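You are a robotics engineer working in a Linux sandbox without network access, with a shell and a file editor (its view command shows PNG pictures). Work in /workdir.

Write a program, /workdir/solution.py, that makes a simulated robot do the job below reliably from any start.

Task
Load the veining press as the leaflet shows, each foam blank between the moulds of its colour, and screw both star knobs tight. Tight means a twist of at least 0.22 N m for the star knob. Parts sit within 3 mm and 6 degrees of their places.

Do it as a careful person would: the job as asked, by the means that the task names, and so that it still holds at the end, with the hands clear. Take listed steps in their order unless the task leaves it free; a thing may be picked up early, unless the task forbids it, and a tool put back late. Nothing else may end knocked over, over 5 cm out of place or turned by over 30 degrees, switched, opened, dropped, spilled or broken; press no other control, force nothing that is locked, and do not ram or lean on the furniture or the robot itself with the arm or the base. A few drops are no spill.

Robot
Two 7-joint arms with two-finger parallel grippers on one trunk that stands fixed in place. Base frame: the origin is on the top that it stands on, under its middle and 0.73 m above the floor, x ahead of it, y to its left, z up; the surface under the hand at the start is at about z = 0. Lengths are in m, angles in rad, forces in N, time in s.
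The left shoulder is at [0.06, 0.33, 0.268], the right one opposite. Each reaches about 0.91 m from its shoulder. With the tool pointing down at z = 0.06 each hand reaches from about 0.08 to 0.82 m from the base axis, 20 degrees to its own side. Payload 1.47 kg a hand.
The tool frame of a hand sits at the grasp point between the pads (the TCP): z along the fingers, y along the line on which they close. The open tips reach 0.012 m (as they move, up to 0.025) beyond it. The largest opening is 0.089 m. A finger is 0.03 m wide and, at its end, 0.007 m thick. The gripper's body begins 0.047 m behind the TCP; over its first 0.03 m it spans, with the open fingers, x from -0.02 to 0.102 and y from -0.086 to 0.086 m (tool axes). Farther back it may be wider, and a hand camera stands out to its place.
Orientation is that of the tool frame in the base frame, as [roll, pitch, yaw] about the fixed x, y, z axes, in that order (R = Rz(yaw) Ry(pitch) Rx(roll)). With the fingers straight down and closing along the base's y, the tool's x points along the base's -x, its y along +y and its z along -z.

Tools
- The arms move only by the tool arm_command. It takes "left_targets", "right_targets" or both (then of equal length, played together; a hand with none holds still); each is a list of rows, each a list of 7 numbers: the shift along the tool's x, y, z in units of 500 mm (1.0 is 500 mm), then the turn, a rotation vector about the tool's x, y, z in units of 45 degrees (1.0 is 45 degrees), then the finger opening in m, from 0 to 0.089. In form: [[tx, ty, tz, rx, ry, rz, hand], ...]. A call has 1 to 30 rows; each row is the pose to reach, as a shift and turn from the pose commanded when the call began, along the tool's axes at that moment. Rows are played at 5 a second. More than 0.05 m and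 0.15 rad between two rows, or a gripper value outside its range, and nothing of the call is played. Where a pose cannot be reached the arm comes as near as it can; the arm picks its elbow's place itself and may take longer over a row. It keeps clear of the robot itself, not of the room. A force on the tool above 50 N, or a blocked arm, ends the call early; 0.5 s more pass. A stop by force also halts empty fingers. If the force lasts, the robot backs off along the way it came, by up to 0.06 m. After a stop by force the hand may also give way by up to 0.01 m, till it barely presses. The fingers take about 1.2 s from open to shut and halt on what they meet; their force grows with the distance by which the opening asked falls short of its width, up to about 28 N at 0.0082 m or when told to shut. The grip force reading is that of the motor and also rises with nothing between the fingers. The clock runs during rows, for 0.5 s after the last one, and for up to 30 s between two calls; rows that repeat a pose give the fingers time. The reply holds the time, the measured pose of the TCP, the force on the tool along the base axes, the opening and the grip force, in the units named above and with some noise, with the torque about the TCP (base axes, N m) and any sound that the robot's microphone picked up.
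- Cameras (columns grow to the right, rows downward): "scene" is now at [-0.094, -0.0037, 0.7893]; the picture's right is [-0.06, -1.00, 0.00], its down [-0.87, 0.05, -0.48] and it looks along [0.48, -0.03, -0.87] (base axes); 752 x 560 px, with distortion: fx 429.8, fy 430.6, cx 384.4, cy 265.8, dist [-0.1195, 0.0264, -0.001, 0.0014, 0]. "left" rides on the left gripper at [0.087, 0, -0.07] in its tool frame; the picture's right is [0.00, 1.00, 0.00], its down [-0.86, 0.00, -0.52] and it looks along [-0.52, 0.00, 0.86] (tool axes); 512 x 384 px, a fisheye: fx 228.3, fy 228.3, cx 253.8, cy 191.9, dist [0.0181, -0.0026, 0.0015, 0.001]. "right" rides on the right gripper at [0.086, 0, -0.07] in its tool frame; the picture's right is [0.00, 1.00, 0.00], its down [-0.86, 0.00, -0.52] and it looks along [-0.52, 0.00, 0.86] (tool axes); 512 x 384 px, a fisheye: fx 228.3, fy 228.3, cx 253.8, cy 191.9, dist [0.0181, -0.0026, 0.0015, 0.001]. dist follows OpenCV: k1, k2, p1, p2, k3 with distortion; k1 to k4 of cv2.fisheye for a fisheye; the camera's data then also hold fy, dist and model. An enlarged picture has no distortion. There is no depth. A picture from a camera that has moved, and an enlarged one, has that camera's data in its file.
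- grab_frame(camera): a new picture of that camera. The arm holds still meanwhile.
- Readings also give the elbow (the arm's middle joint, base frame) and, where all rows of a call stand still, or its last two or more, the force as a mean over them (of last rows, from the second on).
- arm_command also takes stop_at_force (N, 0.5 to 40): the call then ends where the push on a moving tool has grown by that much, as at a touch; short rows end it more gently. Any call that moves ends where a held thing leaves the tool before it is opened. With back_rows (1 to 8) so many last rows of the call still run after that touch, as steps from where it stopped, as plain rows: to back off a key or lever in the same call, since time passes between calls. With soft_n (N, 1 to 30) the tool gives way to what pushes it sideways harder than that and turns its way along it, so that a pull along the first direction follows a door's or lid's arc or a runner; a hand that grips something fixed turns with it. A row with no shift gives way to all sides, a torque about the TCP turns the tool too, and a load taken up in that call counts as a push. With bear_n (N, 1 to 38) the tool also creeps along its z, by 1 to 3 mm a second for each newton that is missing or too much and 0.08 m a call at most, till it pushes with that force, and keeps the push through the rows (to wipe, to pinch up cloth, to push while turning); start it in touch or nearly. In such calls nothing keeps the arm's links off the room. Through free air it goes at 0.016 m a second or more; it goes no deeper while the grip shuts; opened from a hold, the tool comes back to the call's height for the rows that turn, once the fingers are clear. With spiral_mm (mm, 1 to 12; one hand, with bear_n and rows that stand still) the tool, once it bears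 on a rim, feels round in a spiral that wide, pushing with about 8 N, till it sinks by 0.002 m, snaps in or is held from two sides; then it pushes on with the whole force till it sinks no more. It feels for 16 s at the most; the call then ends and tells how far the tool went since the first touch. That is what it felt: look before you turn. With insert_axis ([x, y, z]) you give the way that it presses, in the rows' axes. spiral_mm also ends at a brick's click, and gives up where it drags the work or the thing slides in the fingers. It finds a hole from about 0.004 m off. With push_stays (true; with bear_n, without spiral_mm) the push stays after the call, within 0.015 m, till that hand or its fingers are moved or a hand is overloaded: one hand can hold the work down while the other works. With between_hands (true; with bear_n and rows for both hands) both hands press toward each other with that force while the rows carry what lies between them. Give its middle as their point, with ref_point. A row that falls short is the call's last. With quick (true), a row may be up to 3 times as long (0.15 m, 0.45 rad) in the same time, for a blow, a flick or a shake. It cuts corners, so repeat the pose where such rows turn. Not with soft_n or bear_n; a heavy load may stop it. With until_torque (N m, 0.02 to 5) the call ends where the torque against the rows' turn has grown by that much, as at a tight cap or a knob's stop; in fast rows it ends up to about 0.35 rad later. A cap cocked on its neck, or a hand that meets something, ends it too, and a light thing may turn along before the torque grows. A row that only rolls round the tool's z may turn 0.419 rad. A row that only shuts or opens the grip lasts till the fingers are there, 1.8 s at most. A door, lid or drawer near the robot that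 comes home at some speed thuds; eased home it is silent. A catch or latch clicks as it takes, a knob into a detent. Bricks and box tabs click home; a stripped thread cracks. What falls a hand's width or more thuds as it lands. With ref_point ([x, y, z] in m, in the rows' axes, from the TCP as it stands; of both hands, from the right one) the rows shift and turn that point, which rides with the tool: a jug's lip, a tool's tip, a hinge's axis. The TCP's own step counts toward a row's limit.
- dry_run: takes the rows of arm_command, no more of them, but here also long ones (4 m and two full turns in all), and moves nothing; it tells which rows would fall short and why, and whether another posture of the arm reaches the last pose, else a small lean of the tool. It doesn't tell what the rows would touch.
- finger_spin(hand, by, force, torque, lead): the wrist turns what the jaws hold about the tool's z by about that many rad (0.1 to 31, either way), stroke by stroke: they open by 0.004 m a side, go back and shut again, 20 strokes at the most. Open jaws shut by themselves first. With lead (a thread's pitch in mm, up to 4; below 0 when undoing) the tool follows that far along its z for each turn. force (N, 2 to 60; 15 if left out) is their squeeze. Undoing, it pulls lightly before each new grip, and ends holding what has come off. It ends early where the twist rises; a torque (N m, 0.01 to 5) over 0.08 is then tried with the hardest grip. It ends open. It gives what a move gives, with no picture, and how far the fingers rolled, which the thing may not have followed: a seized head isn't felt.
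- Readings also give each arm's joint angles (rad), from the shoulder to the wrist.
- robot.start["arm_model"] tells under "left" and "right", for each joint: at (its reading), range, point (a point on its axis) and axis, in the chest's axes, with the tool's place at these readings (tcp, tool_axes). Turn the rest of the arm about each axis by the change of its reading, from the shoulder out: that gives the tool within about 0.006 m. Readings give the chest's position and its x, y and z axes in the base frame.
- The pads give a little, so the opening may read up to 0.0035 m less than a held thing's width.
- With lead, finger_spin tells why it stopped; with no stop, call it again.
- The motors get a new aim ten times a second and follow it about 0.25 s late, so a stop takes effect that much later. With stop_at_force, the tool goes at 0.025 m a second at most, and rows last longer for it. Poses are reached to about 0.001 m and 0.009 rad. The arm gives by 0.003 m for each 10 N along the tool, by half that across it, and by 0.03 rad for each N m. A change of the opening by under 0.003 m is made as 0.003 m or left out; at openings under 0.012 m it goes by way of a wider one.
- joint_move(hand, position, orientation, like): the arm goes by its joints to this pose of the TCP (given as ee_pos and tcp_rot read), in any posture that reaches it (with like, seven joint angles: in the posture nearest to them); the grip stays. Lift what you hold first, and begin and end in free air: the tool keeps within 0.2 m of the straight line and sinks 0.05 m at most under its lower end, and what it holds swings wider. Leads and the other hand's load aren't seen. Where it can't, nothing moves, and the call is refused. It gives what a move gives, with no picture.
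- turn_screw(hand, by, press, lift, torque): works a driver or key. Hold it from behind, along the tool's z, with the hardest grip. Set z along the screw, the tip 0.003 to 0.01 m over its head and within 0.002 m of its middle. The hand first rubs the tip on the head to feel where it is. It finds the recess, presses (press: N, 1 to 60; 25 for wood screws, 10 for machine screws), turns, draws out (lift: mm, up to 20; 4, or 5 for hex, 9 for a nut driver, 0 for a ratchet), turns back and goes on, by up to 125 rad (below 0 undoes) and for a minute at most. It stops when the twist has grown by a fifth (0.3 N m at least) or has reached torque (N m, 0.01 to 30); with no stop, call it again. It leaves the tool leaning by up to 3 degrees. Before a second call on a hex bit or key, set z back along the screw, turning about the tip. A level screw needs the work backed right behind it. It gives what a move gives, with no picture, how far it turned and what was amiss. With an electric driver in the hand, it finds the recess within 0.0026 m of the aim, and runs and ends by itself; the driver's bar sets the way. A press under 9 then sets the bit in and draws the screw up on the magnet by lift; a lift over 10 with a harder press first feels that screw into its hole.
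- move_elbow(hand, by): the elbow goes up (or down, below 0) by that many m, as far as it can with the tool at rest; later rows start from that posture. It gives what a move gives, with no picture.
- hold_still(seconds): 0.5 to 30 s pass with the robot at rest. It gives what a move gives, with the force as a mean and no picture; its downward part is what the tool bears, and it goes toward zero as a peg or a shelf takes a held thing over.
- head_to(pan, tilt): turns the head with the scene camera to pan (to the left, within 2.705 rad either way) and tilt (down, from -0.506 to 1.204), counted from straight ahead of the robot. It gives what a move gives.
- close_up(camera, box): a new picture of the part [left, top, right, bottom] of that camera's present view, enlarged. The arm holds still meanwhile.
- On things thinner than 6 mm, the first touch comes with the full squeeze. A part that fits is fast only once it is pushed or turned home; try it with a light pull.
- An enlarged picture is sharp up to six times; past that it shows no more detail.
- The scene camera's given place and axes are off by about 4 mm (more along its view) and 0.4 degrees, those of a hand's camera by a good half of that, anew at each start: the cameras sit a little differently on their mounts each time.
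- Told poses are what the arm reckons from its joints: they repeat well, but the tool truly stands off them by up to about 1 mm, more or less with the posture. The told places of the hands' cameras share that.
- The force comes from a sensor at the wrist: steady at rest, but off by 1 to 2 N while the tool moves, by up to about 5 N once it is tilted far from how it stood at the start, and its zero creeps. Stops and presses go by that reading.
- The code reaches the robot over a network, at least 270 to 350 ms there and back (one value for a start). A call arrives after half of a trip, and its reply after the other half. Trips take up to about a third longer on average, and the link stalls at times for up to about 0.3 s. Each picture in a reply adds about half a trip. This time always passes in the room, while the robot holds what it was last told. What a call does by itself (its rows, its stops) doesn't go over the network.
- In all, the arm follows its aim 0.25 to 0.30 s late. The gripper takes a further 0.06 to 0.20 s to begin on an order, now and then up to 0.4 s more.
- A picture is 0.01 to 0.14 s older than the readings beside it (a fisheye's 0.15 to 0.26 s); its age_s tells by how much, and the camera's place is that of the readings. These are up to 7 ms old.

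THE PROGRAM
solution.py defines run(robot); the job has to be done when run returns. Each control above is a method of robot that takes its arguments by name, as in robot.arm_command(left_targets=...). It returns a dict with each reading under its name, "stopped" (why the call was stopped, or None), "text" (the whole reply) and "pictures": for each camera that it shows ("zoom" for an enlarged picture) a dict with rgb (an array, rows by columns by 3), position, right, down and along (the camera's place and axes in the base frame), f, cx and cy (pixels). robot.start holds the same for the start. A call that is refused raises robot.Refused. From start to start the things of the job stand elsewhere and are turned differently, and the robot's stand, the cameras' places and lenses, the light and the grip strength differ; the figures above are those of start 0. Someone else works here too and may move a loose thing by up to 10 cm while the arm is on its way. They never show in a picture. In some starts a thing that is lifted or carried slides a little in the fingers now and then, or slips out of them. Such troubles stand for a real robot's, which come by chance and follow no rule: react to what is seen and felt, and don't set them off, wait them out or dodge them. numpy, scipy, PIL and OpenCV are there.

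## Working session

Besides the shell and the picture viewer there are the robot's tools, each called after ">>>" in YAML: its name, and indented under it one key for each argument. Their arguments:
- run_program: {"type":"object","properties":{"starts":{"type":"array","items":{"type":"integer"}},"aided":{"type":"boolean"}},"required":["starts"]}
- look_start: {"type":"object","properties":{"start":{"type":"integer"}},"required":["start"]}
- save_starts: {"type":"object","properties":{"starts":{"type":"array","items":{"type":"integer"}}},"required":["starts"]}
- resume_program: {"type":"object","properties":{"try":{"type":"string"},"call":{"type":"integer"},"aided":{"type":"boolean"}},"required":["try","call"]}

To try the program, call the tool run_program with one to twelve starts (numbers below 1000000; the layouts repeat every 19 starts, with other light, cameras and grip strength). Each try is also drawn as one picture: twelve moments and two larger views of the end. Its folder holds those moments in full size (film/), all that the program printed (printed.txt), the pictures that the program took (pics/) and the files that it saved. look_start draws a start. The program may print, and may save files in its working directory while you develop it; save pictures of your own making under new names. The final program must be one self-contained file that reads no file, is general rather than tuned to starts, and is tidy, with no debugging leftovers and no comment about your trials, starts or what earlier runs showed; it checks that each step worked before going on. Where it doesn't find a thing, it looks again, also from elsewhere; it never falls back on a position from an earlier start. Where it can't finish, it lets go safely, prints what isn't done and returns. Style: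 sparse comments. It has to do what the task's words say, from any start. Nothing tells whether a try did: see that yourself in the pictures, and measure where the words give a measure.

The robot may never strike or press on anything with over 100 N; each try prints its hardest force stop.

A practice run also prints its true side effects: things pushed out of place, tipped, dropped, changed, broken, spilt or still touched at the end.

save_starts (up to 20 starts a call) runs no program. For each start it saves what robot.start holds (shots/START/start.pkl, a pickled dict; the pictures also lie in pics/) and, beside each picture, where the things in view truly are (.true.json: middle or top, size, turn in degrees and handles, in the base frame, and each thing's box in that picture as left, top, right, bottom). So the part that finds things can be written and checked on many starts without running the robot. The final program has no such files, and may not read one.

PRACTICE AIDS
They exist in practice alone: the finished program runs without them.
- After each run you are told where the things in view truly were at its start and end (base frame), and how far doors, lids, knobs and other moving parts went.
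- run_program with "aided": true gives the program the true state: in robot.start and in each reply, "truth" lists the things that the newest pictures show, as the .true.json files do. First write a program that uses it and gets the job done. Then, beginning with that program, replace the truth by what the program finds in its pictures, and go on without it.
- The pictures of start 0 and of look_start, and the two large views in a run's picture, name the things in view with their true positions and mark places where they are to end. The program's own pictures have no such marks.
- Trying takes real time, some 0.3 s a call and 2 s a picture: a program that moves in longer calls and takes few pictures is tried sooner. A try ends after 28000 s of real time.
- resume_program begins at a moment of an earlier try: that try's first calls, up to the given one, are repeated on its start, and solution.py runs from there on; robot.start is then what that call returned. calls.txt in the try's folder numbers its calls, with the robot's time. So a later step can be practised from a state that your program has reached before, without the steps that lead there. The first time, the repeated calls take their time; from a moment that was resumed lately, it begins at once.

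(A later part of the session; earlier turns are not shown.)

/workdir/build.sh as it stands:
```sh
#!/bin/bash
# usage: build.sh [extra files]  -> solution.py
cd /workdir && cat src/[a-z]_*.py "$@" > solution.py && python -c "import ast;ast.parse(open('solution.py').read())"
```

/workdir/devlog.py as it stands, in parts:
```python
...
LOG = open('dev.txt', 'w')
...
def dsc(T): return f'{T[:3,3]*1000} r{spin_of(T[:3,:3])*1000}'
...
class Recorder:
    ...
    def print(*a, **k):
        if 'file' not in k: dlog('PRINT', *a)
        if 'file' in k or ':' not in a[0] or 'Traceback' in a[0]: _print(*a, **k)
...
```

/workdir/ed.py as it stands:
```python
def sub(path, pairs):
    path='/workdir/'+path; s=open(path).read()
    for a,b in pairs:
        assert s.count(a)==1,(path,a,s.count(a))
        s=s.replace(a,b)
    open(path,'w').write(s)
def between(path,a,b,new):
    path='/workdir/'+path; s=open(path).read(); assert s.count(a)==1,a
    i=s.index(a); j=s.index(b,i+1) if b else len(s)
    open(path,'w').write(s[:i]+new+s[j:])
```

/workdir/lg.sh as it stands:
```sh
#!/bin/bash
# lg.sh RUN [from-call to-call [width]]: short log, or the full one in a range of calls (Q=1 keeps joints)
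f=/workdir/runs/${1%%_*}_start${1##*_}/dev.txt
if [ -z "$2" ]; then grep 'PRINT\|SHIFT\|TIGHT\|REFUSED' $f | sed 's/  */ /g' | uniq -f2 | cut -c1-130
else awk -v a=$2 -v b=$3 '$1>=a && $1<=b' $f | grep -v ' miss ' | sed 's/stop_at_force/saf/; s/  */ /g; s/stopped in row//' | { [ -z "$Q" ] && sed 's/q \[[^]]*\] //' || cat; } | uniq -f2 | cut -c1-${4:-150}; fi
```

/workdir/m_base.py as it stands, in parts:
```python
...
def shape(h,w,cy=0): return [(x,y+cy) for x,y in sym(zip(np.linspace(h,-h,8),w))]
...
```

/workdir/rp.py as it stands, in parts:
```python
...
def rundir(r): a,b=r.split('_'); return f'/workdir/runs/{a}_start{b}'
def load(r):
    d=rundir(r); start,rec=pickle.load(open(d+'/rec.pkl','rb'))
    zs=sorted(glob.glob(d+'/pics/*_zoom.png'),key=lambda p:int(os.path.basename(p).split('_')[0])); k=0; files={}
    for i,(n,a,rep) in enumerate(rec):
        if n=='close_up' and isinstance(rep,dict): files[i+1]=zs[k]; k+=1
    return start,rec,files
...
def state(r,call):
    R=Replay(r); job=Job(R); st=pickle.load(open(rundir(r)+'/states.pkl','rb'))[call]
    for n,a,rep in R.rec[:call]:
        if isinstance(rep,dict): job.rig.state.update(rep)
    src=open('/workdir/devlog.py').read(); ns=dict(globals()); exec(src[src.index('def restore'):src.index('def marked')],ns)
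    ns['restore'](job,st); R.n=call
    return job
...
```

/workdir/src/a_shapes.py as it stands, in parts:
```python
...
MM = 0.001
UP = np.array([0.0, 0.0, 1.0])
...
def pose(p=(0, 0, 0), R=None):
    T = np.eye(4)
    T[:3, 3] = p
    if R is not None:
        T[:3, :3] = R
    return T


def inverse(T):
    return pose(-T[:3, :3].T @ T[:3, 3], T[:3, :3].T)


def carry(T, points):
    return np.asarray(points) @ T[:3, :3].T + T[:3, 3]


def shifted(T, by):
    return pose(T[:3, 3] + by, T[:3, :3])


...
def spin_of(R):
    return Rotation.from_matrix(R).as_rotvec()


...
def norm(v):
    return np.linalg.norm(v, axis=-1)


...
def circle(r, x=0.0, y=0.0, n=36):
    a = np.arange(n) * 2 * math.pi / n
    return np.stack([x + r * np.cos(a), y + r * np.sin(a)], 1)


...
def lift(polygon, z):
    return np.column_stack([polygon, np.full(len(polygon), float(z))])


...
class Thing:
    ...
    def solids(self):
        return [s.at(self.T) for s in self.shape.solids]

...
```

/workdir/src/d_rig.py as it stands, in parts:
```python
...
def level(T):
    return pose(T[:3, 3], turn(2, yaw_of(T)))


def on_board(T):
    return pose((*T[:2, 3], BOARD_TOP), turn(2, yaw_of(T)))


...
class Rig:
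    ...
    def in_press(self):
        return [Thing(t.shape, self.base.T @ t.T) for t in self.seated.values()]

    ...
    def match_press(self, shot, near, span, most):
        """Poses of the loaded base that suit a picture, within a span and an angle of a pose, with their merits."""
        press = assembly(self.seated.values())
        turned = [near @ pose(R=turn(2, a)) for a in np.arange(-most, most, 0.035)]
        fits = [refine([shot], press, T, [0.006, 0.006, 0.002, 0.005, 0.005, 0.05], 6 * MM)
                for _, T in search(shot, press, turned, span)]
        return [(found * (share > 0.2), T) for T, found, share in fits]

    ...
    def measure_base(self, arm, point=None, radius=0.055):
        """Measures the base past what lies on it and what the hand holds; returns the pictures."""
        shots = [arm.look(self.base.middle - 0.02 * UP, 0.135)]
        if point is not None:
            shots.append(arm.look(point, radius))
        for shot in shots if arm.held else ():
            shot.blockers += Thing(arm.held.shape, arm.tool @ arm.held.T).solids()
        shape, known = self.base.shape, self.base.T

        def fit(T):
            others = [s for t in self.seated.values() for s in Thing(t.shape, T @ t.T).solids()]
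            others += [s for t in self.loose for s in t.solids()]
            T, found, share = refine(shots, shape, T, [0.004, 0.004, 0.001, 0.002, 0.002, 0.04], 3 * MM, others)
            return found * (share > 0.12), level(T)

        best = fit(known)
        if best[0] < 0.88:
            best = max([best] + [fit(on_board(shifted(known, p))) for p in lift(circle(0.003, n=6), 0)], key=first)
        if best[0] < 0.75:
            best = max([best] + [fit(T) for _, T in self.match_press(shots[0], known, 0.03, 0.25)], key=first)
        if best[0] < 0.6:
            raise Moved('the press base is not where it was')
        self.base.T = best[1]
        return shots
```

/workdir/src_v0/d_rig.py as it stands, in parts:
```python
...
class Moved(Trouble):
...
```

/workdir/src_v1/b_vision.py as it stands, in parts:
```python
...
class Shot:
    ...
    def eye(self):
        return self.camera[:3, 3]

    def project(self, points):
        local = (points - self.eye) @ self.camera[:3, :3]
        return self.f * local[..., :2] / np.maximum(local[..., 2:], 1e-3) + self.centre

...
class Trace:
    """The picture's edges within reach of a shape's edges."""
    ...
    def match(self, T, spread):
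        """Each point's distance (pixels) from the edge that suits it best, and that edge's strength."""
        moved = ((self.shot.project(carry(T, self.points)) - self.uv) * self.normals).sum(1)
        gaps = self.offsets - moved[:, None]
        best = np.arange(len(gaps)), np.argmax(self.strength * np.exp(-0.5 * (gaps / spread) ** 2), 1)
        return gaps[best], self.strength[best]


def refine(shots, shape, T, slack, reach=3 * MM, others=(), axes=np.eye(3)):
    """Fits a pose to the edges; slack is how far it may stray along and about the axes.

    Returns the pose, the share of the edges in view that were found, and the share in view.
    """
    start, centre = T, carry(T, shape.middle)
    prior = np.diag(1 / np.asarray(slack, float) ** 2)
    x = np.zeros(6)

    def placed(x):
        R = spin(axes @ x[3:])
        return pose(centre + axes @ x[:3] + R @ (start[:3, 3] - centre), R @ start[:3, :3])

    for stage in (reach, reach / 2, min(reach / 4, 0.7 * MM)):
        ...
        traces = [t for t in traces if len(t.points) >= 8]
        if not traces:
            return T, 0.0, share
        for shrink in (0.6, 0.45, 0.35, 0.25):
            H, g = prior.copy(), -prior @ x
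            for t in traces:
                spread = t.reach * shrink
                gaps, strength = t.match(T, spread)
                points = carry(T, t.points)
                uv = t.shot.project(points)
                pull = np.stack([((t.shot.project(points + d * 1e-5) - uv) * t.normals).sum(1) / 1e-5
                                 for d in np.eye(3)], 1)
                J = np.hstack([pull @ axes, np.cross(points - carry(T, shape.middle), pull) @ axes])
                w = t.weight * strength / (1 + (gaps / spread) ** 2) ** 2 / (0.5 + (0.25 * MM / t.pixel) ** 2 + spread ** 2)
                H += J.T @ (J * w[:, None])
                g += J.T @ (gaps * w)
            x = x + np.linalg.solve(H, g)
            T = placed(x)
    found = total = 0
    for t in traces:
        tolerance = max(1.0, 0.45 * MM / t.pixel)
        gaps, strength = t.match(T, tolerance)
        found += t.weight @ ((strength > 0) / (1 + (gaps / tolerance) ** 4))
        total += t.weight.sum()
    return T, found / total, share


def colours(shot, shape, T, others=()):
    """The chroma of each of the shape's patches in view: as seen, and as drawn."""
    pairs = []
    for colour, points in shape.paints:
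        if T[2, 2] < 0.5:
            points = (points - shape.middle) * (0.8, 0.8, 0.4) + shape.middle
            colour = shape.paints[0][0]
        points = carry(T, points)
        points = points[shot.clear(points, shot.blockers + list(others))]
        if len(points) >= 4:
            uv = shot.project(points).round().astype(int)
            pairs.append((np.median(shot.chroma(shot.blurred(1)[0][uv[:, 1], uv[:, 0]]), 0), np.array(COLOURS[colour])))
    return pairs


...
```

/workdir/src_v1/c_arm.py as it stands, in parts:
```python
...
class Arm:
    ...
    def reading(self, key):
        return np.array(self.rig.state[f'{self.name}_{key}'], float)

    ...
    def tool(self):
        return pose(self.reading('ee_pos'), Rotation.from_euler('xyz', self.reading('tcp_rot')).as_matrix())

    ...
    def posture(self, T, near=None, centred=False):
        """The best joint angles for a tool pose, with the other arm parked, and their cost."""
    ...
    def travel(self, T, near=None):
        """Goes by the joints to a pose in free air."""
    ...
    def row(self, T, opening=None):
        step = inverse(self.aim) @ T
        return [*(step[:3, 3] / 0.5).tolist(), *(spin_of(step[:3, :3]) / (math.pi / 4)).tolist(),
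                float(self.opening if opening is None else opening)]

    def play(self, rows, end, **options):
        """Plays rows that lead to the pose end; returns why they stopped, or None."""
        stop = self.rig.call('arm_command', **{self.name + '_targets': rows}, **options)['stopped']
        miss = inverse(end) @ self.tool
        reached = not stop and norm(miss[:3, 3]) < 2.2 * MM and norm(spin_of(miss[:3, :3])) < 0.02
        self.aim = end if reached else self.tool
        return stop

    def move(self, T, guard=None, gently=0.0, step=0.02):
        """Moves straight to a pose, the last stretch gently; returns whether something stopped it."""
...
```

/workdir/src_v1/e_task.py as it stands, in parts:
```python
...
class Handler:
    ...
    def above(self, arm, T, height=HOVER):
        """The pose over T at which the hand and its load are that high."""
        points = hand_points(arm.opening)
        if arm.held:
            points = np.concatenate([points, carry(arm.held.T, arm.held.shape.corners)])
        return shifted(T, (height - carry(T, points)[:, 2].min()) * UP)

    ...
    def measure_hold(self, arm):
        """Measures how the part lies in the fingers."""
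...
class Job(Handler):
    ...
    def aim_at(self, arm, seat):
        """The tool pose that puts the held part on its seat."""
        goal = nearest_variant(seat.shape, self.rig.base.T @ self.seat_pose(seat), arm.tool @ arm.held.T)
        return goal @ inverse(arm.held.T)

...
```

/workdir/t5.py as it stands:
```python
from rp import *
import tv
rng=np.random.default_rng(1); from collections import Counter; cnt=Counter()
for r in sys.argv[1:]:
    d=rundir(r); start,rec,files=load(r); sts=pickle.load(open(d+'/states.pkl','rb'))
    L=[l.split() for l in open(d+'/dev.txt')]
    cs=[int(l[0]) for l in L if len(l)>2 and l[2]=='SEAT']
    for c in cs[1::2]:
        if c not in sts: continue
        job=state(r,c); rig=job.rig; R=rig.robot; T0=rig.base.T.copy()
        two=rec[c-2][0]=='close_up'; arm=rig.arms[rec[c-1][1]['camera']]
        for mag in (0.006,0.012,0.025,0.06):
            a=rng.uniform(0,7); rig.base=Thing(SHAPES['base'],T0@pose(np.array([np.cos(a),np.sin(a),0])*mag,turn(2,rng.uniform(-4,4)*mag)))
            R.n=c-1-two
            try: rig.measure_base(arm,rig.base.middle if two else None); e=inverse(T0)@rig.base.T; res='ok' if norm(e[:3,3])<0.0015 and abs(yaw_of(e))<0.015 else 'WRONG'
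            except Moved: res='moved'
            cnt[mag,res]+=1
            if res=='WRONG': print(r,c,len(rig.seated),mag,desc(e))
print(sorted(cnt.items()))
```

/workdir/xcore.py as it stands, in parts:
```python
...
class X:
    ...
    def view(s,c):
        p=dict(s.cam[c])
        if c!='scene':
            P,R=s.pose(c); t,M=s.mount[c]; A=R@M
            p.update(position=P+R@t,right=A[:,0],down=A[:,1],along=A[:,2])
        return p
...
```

```bash
cd /workdir && python - <<'E'
from ed import sub,between
sub('src/d_rig.py',[("return [(found * (share > 0.2), T) for T, found, share in fits]","return [(found * share, T) for T, found, share in fits]")])
E
./build.sh; cat > t6.py <<'E'
from rp import *
import tv, scipy.linalg
def even(shots,shape,T,others):
    A=np.zeros((2,2));B=np.zeros((2,2))
    for s in shots:
        t=Trace(s,shape,T,0.7*MM,others)
        if len(t.points)<8: continue
        tol=max(1.0,0.45*MM/t.pixel); g,st=t.match(T,tol); ok=(st>0)/(1+(g/tol)**4)
        P=carry(T,t.points); uv=s.project(P)
        n=np.stack([((s.project(P+d*1e-5)-uv)*t.normals).sum(1) for d in T[:3,:2].T],1); n/=norm(n)[:,None]+1e-12
        A+=(n*(t.weight*ok)[:,None]).T@n; B+=(n*t.weight[:,None]).T@n
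    return np.diag(A)/np.diag(B),np.diag(B)
res={}
for r in sys.argv[1:]:
    d=rundir(r); start,rec,files=load(r); sts=pickle.load(open(d+'/states.pkl','rb'))
    L=[l.split() for l in open(d+'/dev.txt')]
    cs=[int(l[0]) for l in L if len(l)>2 and l[2]=='SEAT']
    for c in cs:
        if c not in sts: continue
        job=state(r,c); rig=job.rig; R=rig.robot
        two=rec[c-2][0]=='close_up'; arm=rig.arms[rec[c-1][1]['camera']]; R.n=c-1-two
        try: shots=rig.measure_base(arm,rig.base.middle if two else None)
        except Moved: continue
        others=[s for t in rig.in_press()+rig.loose for s in t.solids()]
        f,n=even(shots,rig.base.shape,rig.base.T,others); f2,_=even(shots,rig.base.shape,rig.base.T@pose((0,0.007,0)),others)
        res.setdefault(len(rig.seated),[]).append(f'{f[0]:.2f}/{f[1]:.2f}({n[1]:.0f})>{f2[1]:.2f}')
for k in sorted(res): print(k,*res[k][:7])
E
python t6.py 016_20 016_22 016_28 016_34 016_32 016_19
```

```text
1 0.93/0.95(257)>0.26 0.89/0.96(233)>0.20 0.91/0.98(227)>0.23 0.94/0.96(233)>0.19 0.93/0.97(233)>0.21 0.89/0.94(261)>0.38
2 0.88/0.90(177)>0.10 0.81/0.88(180)>0.14 0.87/0.84(179)>0.14 0.86/0.76(180)>0.20 0.88/0.86(195)>0.21 0.81/0.74(180)>0.19
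3 0.79/0.94(143)>0.21 0.84/0.78(215)>0.27 0.84/0.72(213)>0.25 0.93/0.75(214)>0.23 0.86/0.70(213)>0.24 0.85/0.76(215)>0.31
4 0.93/0.81(230)>0.21 0.84/0.72(221)>0.17 0.90/0.68(219)>0.21 0.93/0.70(224)>0.22 0.86/0.78(222)>0.22 0.88/0.67(222)>0.20
5 0.90/0.93(204)>0.12 0.85/0.87(208)>0.25 0.86/0.81(202)>0.27 0.89/0.80(203)>0.23 0.88/0.88(205)>0.22 0.88/0.82(210)>0.26
6 0.92/0.84(211)>0.20 0.89/0.89(173)>0.13 0.86/0.72(207)>0.22 0.89/0.79(207)>0.22 0.92/0.87(201)>0.25 0.91/0.71(201)>0.23
7 0.84/0.79(142)>0.49 0.95/0.66(115)>0.28 0.66/0.93(217)>0.27 0.79/0.79(145)>0.48 0.97/0.84(117)>0.31 0.89/0.84(151)>0.27
8 0.89/0.60(105)>0.30 0.90/0.91(132)>0.09 0.90/0.76(140)>0.07 0.92/0.81(147)>0.05 0.92/0.90(95)>0.30 0.84/0.69(142)>0.06
9 0.95/0.69(29)>0.16 0.94/0.57(29)>0.19 0.95/0.99(32)>0.33 0.96/0.91(32)>0.36 0.88/0.94(48)>0.27 0.96/0.89(33)>0.14
10 0.82/0.93(79)>0.42 0.83/0.74(110)>0.30 0.76/0.86(108)>0.38 0.95/0.89(64)>0.23 0.76/0.92(73)>0.27 0.98/0.87(65)>0.23
11 0.89/0.75(64)>0.08 0.91/0.85(59)>0.18 0.96/0.85(67)>0.16 0.80/0.90(78)>0.33 0.69/0.87(83)>0.33 0.95/0.65(67)>0.10
12 0.96/0.84(58)>0.21 0.84/0.76(44)>0.31 0.69/0.77(48)>0.25 0.98/0.85(54)>0.15 0.96/0.85(61)>0.18 0.98/0.86(59)>0.13
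13 0.99/0.91(54)>0.08 0.83/0.86(84)>0.25 0.86/0.82(33)>0.14 0.97/0.83(44)>0.24 0.99/0.89(55)>0.16 0.72/0.85(82)>0.09 0.68/0.88(41)>0.09
```

```bash
cd /workdir && python - <<'E'
from ed import sub,between
sub('src/b_vision.py',[
("""        return gaps[best], self.strength[best]

""","""        return gaps[best], self.strength[best]

    def pull(self, T):
        \"\"\"How far (pixels) each point moves across its edge for a shift along each axis.\"\"\"
        points = carry(T, self.points)
        uv = self.shot.project(points)
        return np.stack([((self.shot.project(points + d * 1e-5) - uv) * self.normals).sum(1) for d in np.eye(3)], 1) / 1e-5

    def hits(self, T):
        tolerance = max(1.0, 0.45 * MM / self.pixel)
        gaps, strength = self.match(T, tolerance)
        return (strength > 0) / (1 + (gaps / tolerance) ** 4)

"""),
("others=(), axes=np.eye(3)):","others=(), axes=np.eye(3), evenly=False):"),
("""    Returns the pose, the share of the edges in view that were found, and the share in view.
""","""    Returns the pose, the share of the edges in view that were found, and the share in view.
    With evenly, the edges along the shape and those across it count alike.
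"""),
("""                points = carry(T, t.points)
                uv = t.shot.project(points)
                pull = np.stack([((t.shot.project(points + d * 1e-5) - uv) * t.normals).sum(1) / 1e-5
                                 for d in np.eye(3)], 1)
                J = np.hstack([pull @ axes, np.cross(points - carry(T, shape.middle), pull) @ axes])
""","""                pull = t.pull(T)
                J = np.hstack([pull @ axes, np.cross((t.points - shape.middle) @ T[:3, :3].T, pull) @ axes])
""")])
between('src/b_vision.py',"    found = total = 0\n","def colours","""    hits, weight, pull = (np.concatenate(rows) for rows in zip(*[(t.hits(T), t.weight, t.pull(T)) for t in traces]))
    if not evenly:
        return T, hits @ weight / weight.sum(), share
    ways = (pull @ T[:3, :2]) ** 2
    ways *= (weight / (ways.sum(1) + 1e-9))[:, None]
    return T, math.sqrt(np.prod((hits @ ways + 3) / (ways.sum(0) + 5))), share


""")
between('src/d_rig.py',"            T, found, share = refine(shots, shape, T, [0.004, 0.004, 0.001, 0.002, 0.002, 0.04]","        self.base.T = best[1]\n        return shots","""            T, found, share = refine(shots, shape, T, [0.004, 0.004, 0.001, 0.002, 0.002, 0.04], 3 * MM, others, evenly=True)
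            return found * (share > 0.12) - 0.05 * (norm((T - known)[:3, 3]) > 0.002), level(T)

        best = fit(known)
        if best[0] < 0.8:
            best = max([best] + [fit(on_board(shifted(known, p))) for p in lift(circle(0.004, n=6), 0)], key=first)
        if best[0] < 0.72:
            best = max([best] + [fit(T) for _, T in self.match_press(shots[0], known, 0.03, 0.25)], key=first)
        for y in np.linspace(-0.028, 0.028, 15) if best[0] < 0.72 else ():
            best = max(best, fit(best[1] @ pose((0, y, 0))), key=first)
        if best[0] < 0.55:
            raise Moved('the press base is not where it was')
""")
E
./build.sh; time python t5.py 016_20 016_22 016_28 016_34
```

```text
016_20 456 13 0.025 [-0.01 -4.68  0.03] yaw -0.0 up [   0.    0. 1000.]
016_22 218 8 0.06 [  0.08 -65.69   0.55] yaw 0.1 up [   0.    0. 1000.]
016_22 321 12 0.06 [-0.53 -9.59 -2.22] yaw -0.1 up [   0.    0. 1000.]
016_28 213 8 0.06 [  0.01 -10.04   0.63] yaw 0.0 up [   0.    0. 1000.]
016_28 299 12 0.006 [-2.13 -0.05 -0.13] yaw 0.0 up [   0.    0. 1000.]
016_28 299 12 0.012 [-2.14 -0.05 -0.13] yaw 0.0 up [   0.    0. 1000.]
016_28 299 12 0.025 [-2.13 -0.05 -0.13] yaw 0.0 up [   0.    0. 1000.]
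016_34 227 8 0.06 [   0.02 -156.85    0.62] yaw 0.0 up [   0.    0. 1000.]
016_34 302 12 0.025 [-0.   -2.34  0.03] yaw -0.0 up [   0.    0. 1000.]
016_34 302 12 0.06 [-0.   -2.34 -0.  ] yaw -0.0 up [   0.    0. 1000.]
[((0.006, 'WRONG'), 1), ((0.006, 'ok'), 27), ((0.012, 'WRONG'), 1), ((0.012, 'moved'), 1), ((0.012, 'ok'), 26), ((0.025, 'WRONG'), 3), ((0.025, 'moved'), 5), ((0.025, 'ok'), 20), ((0.06, 'WRONG'), 5), ((0.06, 'moved'), 19), ((0.06, 'ok'), 4)]
real	2m9.495s
user	2m8.319s
sys	0m0.854s
```

```bash
cd /workdir && python - <<'E'
from ed import sub
sub('src/d_rig.py',[("""        for y in np.linspace(-0.028, 0.028, 15) if best[0] < 0.72 else ():
            best = max(best, fit(best[1] @ pose((0, y, 0))), key=first)
""","""        if best[0] < 0.72:
            best = max([best] + [fit(best[1] @ pose((0, y, 0))) for y in np.linspace(-0.028, 0.028, 15)], key=first)
""")])
E
cat mkresume.py; cat x1.py | head -30; grep MARK runs/016_start26/dev.txt | sed -n '9,18p'; cat > t7.py <<'E'
import glob,sys,re,numpy as np
# depth of first stops on studs
for f in sorted(glob.glob('runs/016*/dev.txt')):
    name=None;hz=None;out=[];last=None
    for l in open(f):
        p=l.split()
        if len(p)<3: continue
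        if p[2]=='MARK': name=p[4] if len(p)>4 else None
        if p[2]=='hold': hz=float(re.findall(r'-?\d+\.?\d*',l.split('[')[1])[2]); last='h'
        if p[2]=='base': bz=float(re.findall(r'-?\d+\.?\d*',l.split('[')[1])[2])
        if "{'stop_at_force': 4}" in l and name in('sleeve','washer','knob') and 'stopped' in l and last=='h':
            z=float(re.findall(r'-?\d+\.?\d*',l.split('[')[1])[2]); d=bz+79-(z+hz)
            if d<12: out.append(f'{name[0]}{d:.1f}')
    print(f.split('/')[1],*out)
E
python t7.py
```

```text
import sys,pickle,base64,glob
d='runs/'+sys.argv[1]; call=int(sys.argv[2])
start=pickle.load(open(d+'/rec.pkl','rb'))[0]; st=pickle.load(open(d+'/states.pkl','rb'))[call]
start=dict(start); start['pictures']={c:{**p,'rgb':getattr(p['rgb'],'shape',p['rgb'])} for c,p in start['pictures'].items()}
if len(sys.argv)>3: call=int(sys.argv[3])
open('resume.py','w').write('RESUME = '+repr(base64.b64encode(pickle.dumps((start,st,call),2)).decode())+'\n')
def work(self):
    rig=self.rig; arm=rig.arms['left']; arm.aim=arm.tool
    th=[t for t in rig.loose if t.shape.name=='leaf blank'][0]
    def see():
        r=rig.inspect(arm,th); print('blank',r,dsc(th.T),file=LOG); th.T=on_board(th.T)
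    def over(T):
        arm.travel(self.above(arm,T),arm.posture(T)[0])
    T=downward((*th.middle[:2],0.008+tip_depth(0)),-math.pi/2)
    arm.grip(0.05); over(T); see(); arm.grip(0.0)
    T=downward((*th.middle[:2],0.008+tip_depth(0)),-math.pi/2)
    arm.move(self.above(arm,T,0.1)); arm.move(shifted(T,-0.003*UP),guard=3,gently=0.008)
    end=shifted(arm.aim,(-0.08,0,0))
    arm.play([arm.row(arm.aim)]*3+[arm.row(shifted(arm.aim,(-0.004*k,0,0))) for k in range(1,21)],end,bear_n=4)
    arm.aim=arm.tool; self.rise(arm); arm.grip(0.05)
    th.T=shifted(th.T,(-0.08,0,0)); see()
    x,width=-6.4,29; w=width*MM
    for pitch,bear,squeeze in [(15,0,.003),(30,0,.003),(45,0,.003),(45,0,.0045),(60,0,.003),(0,0,.002),(0,.004,.003),(30,.002,.003),(6,0,.003)]:
        opts=[]
        for k in (0,180):
            for s in (1,-1):
                R=turn(2,math.radians(k))@DOWN@turn(1,math.radians(s*pitch))
                c=R[:,0]*15*(-np.sign(R[2,0]))*(pitch>0)
                T=th.T@Grasp(np.array((x,0,0))-c,R,width,0).T
                opts.append((self.rate(arm,shifted(T,.002*UP),[w+.009],rig.obstacles(th))[0],T))
        c,T=min(opts,key=first)
        if c>100: print('TEST',pitch,'no',file=LOG); continue
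        arm.grip(w+0.009); over(T); arm.move(self.above(arm,T,0.1))
        arm.move(shifted(T,-0.004*UP),guard=3,gently=0.009); dz=arm.tool[2,3]-T[2,3]
        if bear: arm.move(shifted(arm.aim,-bear*UP))
        arm.grip(w-squeeze); low=arm.aim; f=arm.reading('wrist_force')
 214  374.2 MARK fill bar
 232  410.3 MARK fill washer
 252  445.2 MARK fill washer
 271  477.1 MARK fill knob
 296  517.3 MARK fill knob
 304  533.9 MARK regroup 
 305  536.2 MARK fill knob
 306  538.3 MARK regroup 
 306  538.3 MARK fill knob
 309  541.1 MARK regroup 
016_start19 w1.0 w1.1
016_start20 w1.2 w1.2 k2.1
016_start22 s0.9 w0.6 w1.0 w1.7 k0.7
016_start25 w-0.5 k1.8
016_start26 s2.0 w5.9 k4.2 k1.5 k0.1 k1.7
016_start27 w0.5 w0.9 w0.9 w1.3
016_start28
016_start29
016_start32 w0.4 w-1.2 w0.1 w0.7 w1.0 k3.2
016_start34 k1.9
016_start36 k1.5
016_start37 w-0.5 k1.6
```

```bash
cd /workdir && cat > x1.py <<'E'
_insert = Job.insert
DONE = set()
def insert(self, arm, seat, goal):
    rig = self.rig
    if seat.name not in DONE:
        DONE.add(seat.name)
        T = goal @ inverse(arm.held.T)
        arm.travel(self.above(arm, T), arm.posture(T)[0])
        depth = seat.mouth - seat.T[2, 3]
        for off, way in itertools.product([(1, 0), (0, 1.2), (-1.8, 0), (0, -2.5)], ('firm', 'soft', 'bear')):
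            self.measure_hold(arm)
            mouth = carry(rig.base.T, seat.T[:3, 3] * (1, 1, 0) + seat.mouth * UP)
            rig.measure_base(arm, mouth - 0.02 * UP)
            print('TESTstate', dsc(rig.base.T), 'hold', arm.held.T[:3, 3] * 1000, np.degrees(math.acos(abs(arm.held.T[2, 2]))).round(1), file=LOG)
            T = shifted(self.aim_at(arm, seat), np.append(off, 0) * MM)
            arm.move(shifted(T, (arm.aim[2, 3] - T[2, 3]) * UP))
            goal_ = shifted(T, (depth - 0.006) * UP)
            s = arm.move(goal_, guard=4, gently=0.011)
            d0 = (T[2, 3] + depth - arm.tool[2, 3]) * 1000; p0 = arm.tool[:3, 3]; R0 = arm.tool[:3, :3]
            if s:
                if way == 'firm': arm.move(goal_, guard=12, gently=0.008)
                elif way == 'soft': arm.play([arm.row(goal_)] * 1 + [arm.row(goal_)] * 4, goal_, soft_n=1, stop_at_force=12); arm.aim = arm.tool
                else: arm.play([arm.row(arm.aim)] * 6, arm.aim, bear_n=5, soft_n=1); arm.aim = arm.tool
            print('TEST', seat.name, off, way, s, 'depth %.1f -> %.1f' % (d0, (T[2, 3] + depth - arm.tool[2, 3]) * 1000), 'moved', (arm.tool[:3, 3] - p0)[:2] * 1000, 'rot', norm(spin_of(arm.tool[:3, :3] @ R0.T)).round(3), arm.reading('wrist_force'), file=LOG)
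            arm.move(shifted(arm.aim, (T[2, 3] + depth + 0.022 - arm.aim[2, 3]) * UP))
        if seat.name == 'knob': raise KeyError
    _insert(self, arm, seat, goal)
Job.insert = insert
E
python mkresume.py 016_start26 252 && ./build.sh devlog.py resume.py x1.py
```

```text
(no output)
```

>>> resume_program:
  try: "016_start26"
  call: 252

```text
start 26: the program ran to its end; ended at 1014 s after 298 calls; force stops 0; side effects: none; picture: runs/017_start26/film.png
truly, at the start (base frame, m): lower leaf mould middle [0.289, 0.355, 0.015], turned -90.0 degrees; leaf blank middle [0.289, 0.19, 0.017], turned -90.0 degrees; upper leaf mould middle [0.271, 0.265, 0.016], turned 167.0 degrees; stop sleeve middle [0.256, -0.413, 0.016], turned 107.0 degrees; thick washer middle [0.289, -0.255, 0.017], turned -90.0 degrees; lower petal mould middle [0.389, 0.355, 0.015], turned -90.0 degrees; petal blank middle [0.389, 0.19, 0.017], turned -90.0 degrees; upper petal mould middle [0.403, 0.267, 0.016], turned -63.0 degrees; stop sleeve middle [0.438, -0.148, 0.022], turned 172.0 degrees; thick washer middle [0.389, -0.255, 0.017], turned -90.0 degrees; press bar middle [0.479, 0.0, 0.022], turned -90.0 degrees; star knob middle [0.289, -0.34, 0.016], turned -90.0 degrees; star knob middle [0.389, -0.34, 0.016], turned -90.0 degrees; press base middle [0.334, 0.0, 0.046], turned -90.0 degrees; press project board middle [0.374, 0.0, 0.009], turned -90.0 degrees; press leaflet middle [0.639, 0.0, 0.133], turned -90.0 degrees
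truly, at the end (base frame, m): lower leaf mould middle [0.334, 0.035, 0.027], turned -91.0 degrees; leaf blank middle [0.333, 0.034, 0.03], turned -93.0 degrees; upper leaf mould middle [0.334, 0.035, 0.04], turned -91.0 degrees; stop sleeve middle [0.332, -0.097, 0.034], turned 20.0 degrees; thick washer middle [0.331, -0.097, 0.065], turned -171.0 degrees; lower petal mould middle [0.333, -0.039, 0.027], turned -91.0 degrees; petal blank middle [0.334, -0.039, 0.03], turned -91.0 degrees; upper petal mould middle [0.334, -0.039, 0.04], turned -91.0 degrees; stop sleeve middle [0.334, 0.092, 0.034], turned -68.0 degrees; thick washer middle [0.334, 0.094, 0.065], turned -35.0 degrees; press bar middle [0.333, -0.003, 0.056], turned 89.0 degrees; star knob middle [0.332, -0.097, 0.077], turned 6.0 degrees; star knob middle [0.334, 0.093, 0.077], turned -113.0 degrees
The press is loaded and both knobs are tight.
calls 550 time 1013.7 cpu 19
```

```bash
cd /workdir && grep 'TEST\|PRINT' runs/017_start26/dev.txt | sed 's/  */ /g' | cut -c1-170
```

```text
TESTstate [333.33 0.24 5.83] r[ 0. 0. -1.08] hold [ 1.64 0.84 24.26] 0.3
TEST washer (1, 0) firm True depth 0.7 -> 0.7 moved [0.2 0.4] rot 0.0 [ 0.2 -0.1 0.1]
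TESTstate [333.26 0.46 5.58] r[ 0. 0. -1.77] hold [ 0.97 0.8 24.29] 0.3
TEST washer (1, 0) soft True depth -0.6 -> -0.2 moved [0. 0.] rot 0.014 [-1.2 -1.2 0.7]
TESTstate [333.39 -0.01 5.82] r[ 0. 0. -1.85] hold [ 1.03 0.61 24.13] 0.3
TEST washer (1, 0) bear True depth 0.3 -> 3.9 moved [-0.8 -0.8] rot 0.0 [ 0.1 0.2 -0.1]
TESTstate [333.42 -0. 5.9 ] r[ 0. 0. -1.84] hold [ 1.44 1.03 23.08] 0.3
TEST washer (0, 1.2) firm True depth -1.1 -> -0.8 moved [1.2 1.3] rot 0.0 [0.2 0. 0. ]
TESTstate [333.6 0.07 5.84] r[ 0. 0. -1.44] hold [ 1.55 0.22 22.37] 3.1
TEST washer (0, 1.2) soft True depth 0.3 -> 5.3 moved [0.6 0.5] rot 0.005 [ 0.3 -0.3 -0.1]
TESTstate [333.22 0.37 5.91] r[ 0. 0. -1.87] hold [ 1.58 0.58 22.69] 3.1
TEST washer (0, 1.2) bear True depth -0.5 -> -0.4 moved [-0.1 0.2] rot 0.005 [0.5 0.6 3.3]
TESTstate [333.27 0.2 5.67] r[ 0. 0. -2.53] hold [ 1.14 0.71 22.81] 3.1
TEST washer (-1.8, 0) firm True depth 0.8 -> 4.1 moved [-0.1 0. ] rot 0.002 [ 4.3 -3.3 1.6]
TESTstate [332.62 0.21 5.97] r[ 0. 0. -8.38] hold [ 1.24 0.47 22.81] 3.1
TEST washer (-1.8, 0) soft True depth 0.3 -> 2.0 moved [ 0. -0.6] rot 0.006 [ 3.1 1.9 -1.4]
TESTstate [332.61 0.14 5.81] r[ 0. 0. -8.77] hold [ 1.4 0.58 22.46] 7.6
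TEST washer (-1.8, 0) bear True depth -0.4 -> 3.4 moved [1.5 0.4] rot 0.003 [ 2.6 -0.4 0.1]
TESTstate [332.43 0.22 5.52] r[ 0. 0. -10.89] hold [ 1.67 0.33 22.54] 7.6
TEST washer (0, -2.5) firm True depth -0.5 -> 4.2 moved [0.6 0.6] rot 0.007 [1.9 4.3 1.5]
TESTstate [332.06 -0.21 5.46] r[ 0. 0. -13.87] hold [ 1.57 0.79 22.16] 7.7
TEST washer (0, -2.5) soft True depth 0.7 -> 3.9 moved [0.1 0.3] rot 0.014 [ 0.5 2.9 -0.4]
TESTstate [332.24 -0.66 6.35] r[ 0. 0. -14.5] hold [ 1.54 0.58 22.37] 7.7
TEST washer (0, -2.5) bear True depth 0.2 -> 0.2 moved [0.7 0.2] rot 0.003 [-0.7 -2.3 6.7]
TESTstate [332.33 -1.29 6.08] r[ 0. 0. -13.8] hold [-0.74 -0.16 30.9 ] 0.4
TEST knob (1, 0) firm True depth 1.3 -> 1.7 moved [-0.1 0.7] rot 0.002 [-2.2 -2.5 7. ]
TESTstate [332.2 -1.6 6.3] r[ 0. 0. -15.13] hold [-0.83 -0.62 30.92] 0.4
TEST knob (1, 0) soft True depth 2.0 -> 2.9 moved [-0.6 -0.2] rot 0.008 [ 0.8 2.7 -0.5]
TESTstate [331.98 -1.44 6.13] r[ 0. 0. -13.94] hold [-0.91 -0.13 30.31] 0.4
TEST knob (1, 0) bear True depth 2.0 -> 9.8 moved [0.1 0.3] rot 0.002 [-1.3 0.4 3.6]
TESTstate [331.99 -2.37 5.94] r[ 0. 0. -12.25] hold [-0.36 -0.08 31.01] 0.4
 398 650.9 PRINT placing the knob: the right arm fell short
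 399 652.2 PRINT placing the knob: the right arm fell short
 433 715.0 PRINT placing the knob: the fingers missed the knob
 435 719.6 PRINT placing the knob: there is no clear way
 438 722.0 PRINT placing the knob: the knob is not where it was
 550 1013.7 PRINT The press is loaded and both knobs are tight.
```

```bash
cd /workdir && Q=1 ./lg.sh 017_26 390 402 230 | grep -v 'TEST\|base'; echo; Q=1 ./lg.sh 017_26 430 438 200; Q=1 ./lg.sh 016_32 236 242 220
```

```text
 390 639.9 . arm_c r 10 {'saf': 4} [333.4 93.6 113.5] q [ 0.88 0.27 0.12 2.06 -0.03 0.83 -2.11] F [-0.1, 0.4, -0.4] Mz 0.0 w 0.0335 27.5  10 (right hand): the force on the tool changed by as much as was asked; the commanded pose n
 391 642.0 . arm_c r 6 {'bear_n': 5, 'soft_n': 1} [333.5 93.9 105.7] q [ 0.88 0.28 0.12 2.06 -0.03 0.81 -2.11] F [-1.3, 0.4, 3.6] Mz 0.0 w 0.0335 28.3 
 392 643.2 . arm_c r 2 [333.6 92.8 135.3] q [ 0.87 0.23 0.13 2.04 -0.02 0.89 -2.11] F [0.1, 0.0, 0.0] Mz 0.01 w 0.0335 28.0 
 393 643.2 hold 0.97 [ 0.36 -0.08 -31.01] r[ 7.93 -3.8 -2109.52]
 396 646.2 . arm_c r 1 [333. 94.8 135.2] q [ 0.87 0.23 0.13 2.04 -0.04 0.88 -2.12] F [0.1, 0.1, -0.4] Mz 0.0 w 0.0335 27.7 
 397 649.1 . arm_c r 10 {'saf': 4} [332.9 94.5 115.8] q [ 0.87 0.26 0.14 2.06 -0.04 0.83 -2.12] F [0.0, -0.3, -0.2] Mz 0.01 w 0.0335 27.9  8 (right hand): the force on the tool changed by as much as was asked; the commanded pose n
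 398 650.9 . arm_c r 5 {'saf': 12} [333.1 94.5 115.7] q [ 0.87 0.26 0.14 2.06 -0.04 0.83 -2.11] F [-2.8, -4.8, 9.5] Mz 0.01 w 0.0335 28.0 
 398 650.9 PRINT placing the knob: the right arm fell short
 398 650.9 MARK regroup 
 399 652.2 . arm_c r 2 [332.5 94.3 136.8] q [ 0.86 0.23 0.14 2.04 -0.04 0.89 -2.12] F [0.1, 0.1, -0.6] Mz 0.0 w 0.0335 27.5 
 399 652.2 PRINT placing the knob: the right arm fell short
 399 652.2 MARK regroup 
 400 653.3 . arm_c r 1 [332.7 94.3 143.3] q [ 0.86 0.21 0.15 2.03 -0.04 0.9 -2.12] F [0.1, 0.1, -0.6] Mz 0.0 w 0.0335 28.1 
 401 658.7 . joint r [ 387.7 -340.1 143.3] q [-0.02 -0.36 -0.01 2.67 -0.02 0.84 1.02] F [0.2, 0.2, -0.4] Mz 0.0 w 0.0335 27.7 
 402 658.7 hold 0.98 [ 0.9 0.54 -31.54] r[ 8.53 -3.97 -2105.39]

 430 707.2 . arm_c r 1 [ 288.5 -339.7 120.4] q [-0.36 -0.8 0.37 2.98 0.32 0.95 0.76] F [0.2, 0.0, -0.1] Mz 0.01 w 0.0488 0.0 
 431 712.1 . arm_c r 8 {'saf': 5} [ 288.5 -339.8 38.2] q [-0.35 -0.43 0.44 3.08 0.39 0.49 0.76] F [0.2, 0.0, 0.0] Mz 0.01 w 0.0488 0.2 
 432 713.5 . arm_c r 1 [ 288.4 -339.8 38. ] q [-0.35 -0.43 0.44 3.08 0.39 0.49 0.76] F [0.2, -0.1, 0.2] Mz 0.02 w 0.0227 0.0 
 433 715.0 . arm_c r 1 [ 288.4 -339.8 38. ] q [-0.35 -0.43 0.44 3.08 0.39 0.49 0.76] F [0.2, 0.0, -0.1] Mz 0.02 w 0.0488 0.1 
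 433 715.0 PRINT placing the knob: the fingers missed the knob
 433 715.0 MARK regroup 
 434 717.4 . arm_c r 7 [ 288.5 -339.4 135.6] q [-0.35 -0.84 0.34 2.96 0.3 1.02 0.78] F [0.2, 0.0, -0.1] Mz 0.0 w 0.0488 0.0 
 434 717.4 MARK fill knob
 435 719.6 . joint r [ 370.5 -420.3 299.6] q [-0.26 -0.53 -0.02 2.33 -0.01 1.35 0.03] F [0.3, 0.1, -0.3] Mz 0.01 w 0.0488 0.1 
 435 719.6 PRINT placing the knob: there is no clear way
 435 719.6 MARK regroup 
 435 719.6 MARK fill knob
 436 722.0 . joint r [ 288.1 -339.8 134.6] q [ 0.28 -0.84 -0.35 2.96 -0.31 1.02 0.21] F [0.1, 0.1, 0.1] Mz 0.01 w 0.0488 0.0 
 437 722.0 gather missing []
 438 722.0 scrutinize knob 0.0 False
 438 722.0 gather (['knob'],) missing []
 438 722.0 inspect knob False [ 288.28 -340.38 5.98] r[-0. -0. -1.55]
 438 722.0 PRINT placing the knob: the knob is not where it was
 438 722.0 MARK regroup 
 438 722.0 MARK fill knob
 236 426.7 . arm_c r 5 [332.6 -0.4 136.8] q [ 0.91 -0.01 -0.03 2.33 0. 0.83 -0.69] F [0.8, -0.2, -0.5] Mz 0.01 w 0.0521 24.3 
 237 430.3 . arm_c r 11 {'saf': 4} [332.7 -0.6 103.3] q [ 0.9 0.06 -0.02 2.37 -0. 0.72 -0.69] F [0.8, 0.1, -0.6] Mz 0.01 w 0.0521 23.9 
 238 432.5 . arm_c r 7 {'saf': 5} [330.3 0.4 84.2] q [ 0.9 0.1 -0.02 2.39 0. 0.66 -0.69] F [-6.4, -2.4, 9.4] Mz 0.19 w 0.0433 7.2  4 (right hand): the force on the tool changed by as much as was asked; the commanded pose
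 238 432.5 PRINT placing the bar: the bar slipped out
 238 432.5 MARK regroup 
 239 435.0 . arm_c r 1 [325.3 0.9 85.6] q [ 0.91 0.08 -0.01 2.4 -0. 0.66 -0.68] F [0.8, -0.3, 0.5] Mz 0.0 w 0.0556 0.2 
 240 436.6 . arm_c r 4 [332.2 -0.3 129.5] q [ 0.89 0.01 -0.01 2.34 0.01 0.8 -0.69] F [0.8, -0.2, 0.5] Mz 0.0 w 0.0556 0.1 
 240 436.6 PRINT placing the bar: the right arm fell short
 240 436.6 MARK regroup 
 241 437.7 . arm_c r 1 [333.2 -0.3 133.9] q [ 0.89 -0. -0.01 2.33 0.01 0.81 -0.69] F [0.7, -0.2, 0.5] Mz 0.0 w 0.0556 0.1 
 241 437.7 MARK fill bar
 242 440.1 . joint r [ 369.7 -418.9 299.9] q [-0.26 -0.54 -0.01 2.33 -0.01 1.35 0.03] F [0.6, -0.1, 0.2] Mz 0.0 w 0.0556 0.0 
```

```bash
cd /workdir && for s in 22 29 32; do a=$(grep 'picked upper petal' runs/016_start$s/dev.txt | awk '{print $1}'); ./lg.sh 016_$s $((a+8)) $((a+28)) 125 | grep -v 'base\| 1 \[' | head -11; done; grep -h "SEAT upper" runs/016*/dev.txt | sed 's/  */ /g' | cut -d' ' -f5- | sort | cut -c1-80
```

```text
 162 283.9 . arm_c l 10 {'saf': 4} [ 333.8 -139.2 68.2] F [0.3, -0.1, 0.5] Mz 0.01 w 0.058 27.3  7 (left hand): the force on 
 163 285.2 . arm_c l 2 [ 333.8 -139.1 89.4] F [-0.2, -0.2, -0.6] Mz 0.0 w 0.058 27.5 
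 164 285.2 hold 0.99 [ 0.43 -0.75 -30.81] r[ -3.54 -2.72 -1567.12]
 168 291.0 . arm_c l 10 {'saf': 4} [ 334.2 -138.8 67.6] F [0.4, -0.1, -0.2] Mz 0.02 w 0.058 28.7  6 (left hand): the force on
 169 295.8 . arm_c l 3 {'bear_n': 8, 'spiral_mm': 3} [ 332.6 -139.2 60.8] F [0.2, 0.3, 0.9] Mz 0.01 w 0.058 28.3  3 (left han
 171 299.2 . arm_c l 5 [ 332.8 -139.3 133.3] F [0.2, -0.1, -0.1] Mz 0.0 w 0.0652 0.0 
 173 299.2 SEAT upper petal mould [-1.48 -0.64 -0.12] r[ 1.53 -0.95 -5.92]
 173 299.2 MARK fill sleeve
 174 304.0 . joint l [370.6 318.1 299.9] F [0.3, -0.2, 0.1] Mz 0.0 w 0.0652 0.2 
 175 306.6 . joint r [ 484.9 -417.9 124.7] F [0.1, -0.5, -0.1] Mz 0.0 w 0.0887 0.0 
 177 309.3 gather missing []
 165 302.5 . arm_c l 10 {'saf': 4} [334. 62.2 69.4] F [-0.4, 0.1, 0.4] Mz 0.0 w 0.0479 28.7  7 (left hand): the force on the 
 166 303.9 . arm_c l 2 [333.8 62.8 89.8] F [0.2, -0.2, -0.7] Mz 0.0 w 0.0479 27.8 
 167 303.9 hold 1.0 [ -0.59 -0.23 -32.32] r[ 7.17 1.25 -3139.32]
 171 310.2 . arm_c l 10 {'saf': 4} [335. 62.9 69.4] F [-0.1, 0.0, 0.1] Mz 0.0 w 0.0479 28.1  7 (left hand): the force on the 
 172 319.3 . arm_c l 3 {'bear_n': 8, 'spiral_mm': 3} [334.2 64.5 62.6] F [-0.2, 0.0, 0.8] Mz -0.01 w 0.0479 28.1  3 (left han
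 174 322.7 . arm_c l 5 [334.3 64.2 134.4] F [0.1, -0.4, -0.1] Mz 0.0 w 0.0547 0.1 
 176 322.7 SEAT upper petal mould [-1.62 1.5 -0.07] r[-3.05 4.92 4.27]
 176 322.7 MARK fill sleeve
 177 327.5 . joint l [369.4 524.8 300. ] F [0.5, 0.3, -0.2] Mz 0.0 w 0.0547 0.1 
 178 329.6 . joint r [ 513.1 -170.2 136.2] F [-0.6, 0.0, -0.4] Mz -0.01 w 0.0352 0.0 
 180 330.8 gather missing []
 174 307.9 . arm_c l 10 {'saf': 4} [333.2 -36.4 73.1] F [0.2, 0.0, -0.1] Mz 0.02 w 0.0481 23.9  6 (left hand): the force on t
 176 308.9 hold 1.0 [ -0.46 0.64 -34.51] r[ -12.58 -8.39 3138.94]
 180 314.4 . arm_c l 10 {'saf': 4} [332.1 -36.7 72.7] F [-0.1, 0.0, -0.5] Mz 0.01 w 0.0481 24.2  5 (left hand): the force on 
 181 331.9 . arm_c l 3 {'bear_n': 8, 'spiral_mm': 3} [330.5 -37.7 64. ] F [0.9, 0.2, 6.9] Mz 0.0 w 0.0481 24.0 
 183 336.2 . arm_c l 5 [329.1 -37.5 130.8] F [-0.3, -0.3, -0.7] Mz 0.01 w 0.0552 0.0 
 185 336.2 SEAT upper petal mould [-2.33 -0.02 -0.09] r[ 0.65 3.06 -23.95]
 185 336.2 MARK fill sleeve
 186 339.6 . joint l [248.4 97.6 134.1] F [-0.1, -0.3, -0.6] Mz 0.02 w 0.0552 0.0 
 188 341.3 gather missing []
 189 341.3 inspect sleeve True [247.51 96.79 5.98] r[ 0. 0. -64.42]
 191 348.2 . arm_c l 8 {'saf': 5} [247.2 96.5 44.5] F [-0.3, -0.3, -0.5] Mz 0.02 w 0.0319 0.0 
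upper leaf mould [ 0.13 1.81 -0.14] r[ 3.91 -2.45 4.64]
upper leaf mould [ 0.22 -0.62 -0.18] r[-0.48 6.48 -0.17]
upper leaf mould [ 0.46 -0.59 -0.06] r[ 1.06 6.08 -5.46]
upper leaf mould [ 0.51 0.41 -0.25] r[ 5.72 -1.95 -0.59]
upper leaf mould [ 0.85 -0.63 0.05] r[-1.42 5.3 -5.72]
upper leaf mould [-0.06 -0.35 -0.21] r[-1.35 3.09 -2.15]
upper leaf mould [-0.11 -0.81 -0.01] r[-0.11 3.86 1.1 ]
upper leaf mould [-0.19 1.14 -0.03] r[1.47 3.57 5.41]
upper leaf mould [-0.29 -0.08 0.07] r[-3.04 4.96 -3.02]
upper leaf mould [-0.36 1.22 -0.1 ] r[-0.27 5.83 -4.14]
upper leaf mould [-0.44 -0.72 0.16] r[0.38 5.24 0.82]
upper leaf mould [0.11 0.67 0.19] r[-1.84 5.27 4.66]
upper petal mould [ 0.55 -0.03 -0.33] r[ 4.83 -2.85 5.02]
upper petal mould [ 0.57 0.76 -0.08] r[ 0.33 4.06 -3.64]
upper petal mould [ 0.6 0.84 -0.02] r[-1.02 1.81 -3.31]
upper petal mould [ 0.62 -0.01 0.04] r[ 0.09 4.39 -3.85]
upper petal mould [ 0.83 0.57 -0. ] r[-1.91 2.9 -5.88]
upper petal mould [-0.4 -0.91 0.19] r[ 0.29 0.52 -3.63]
upper petal mould [-0.44 -0.5 0.12] r[-0.62 4.32 2.22]
upper petal mould [-0.81 -1.34 -0.06] r[-0.91 3.57 5.02]
upper petal mould [-1.01 -1.14 0.11] r[-0.37 2.25 -1.21]
upper petal mould [-1.48 -0.64 -0.12] r[ 1.53 -0.95 -5.92]
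upper petal mould [-1.62 1.5 -0.07] r[-3.05 4.92 4.27]
upper petal mould [-2.33 -0.02 -0.09] r[ 0.65 3.06 -23.95]
```

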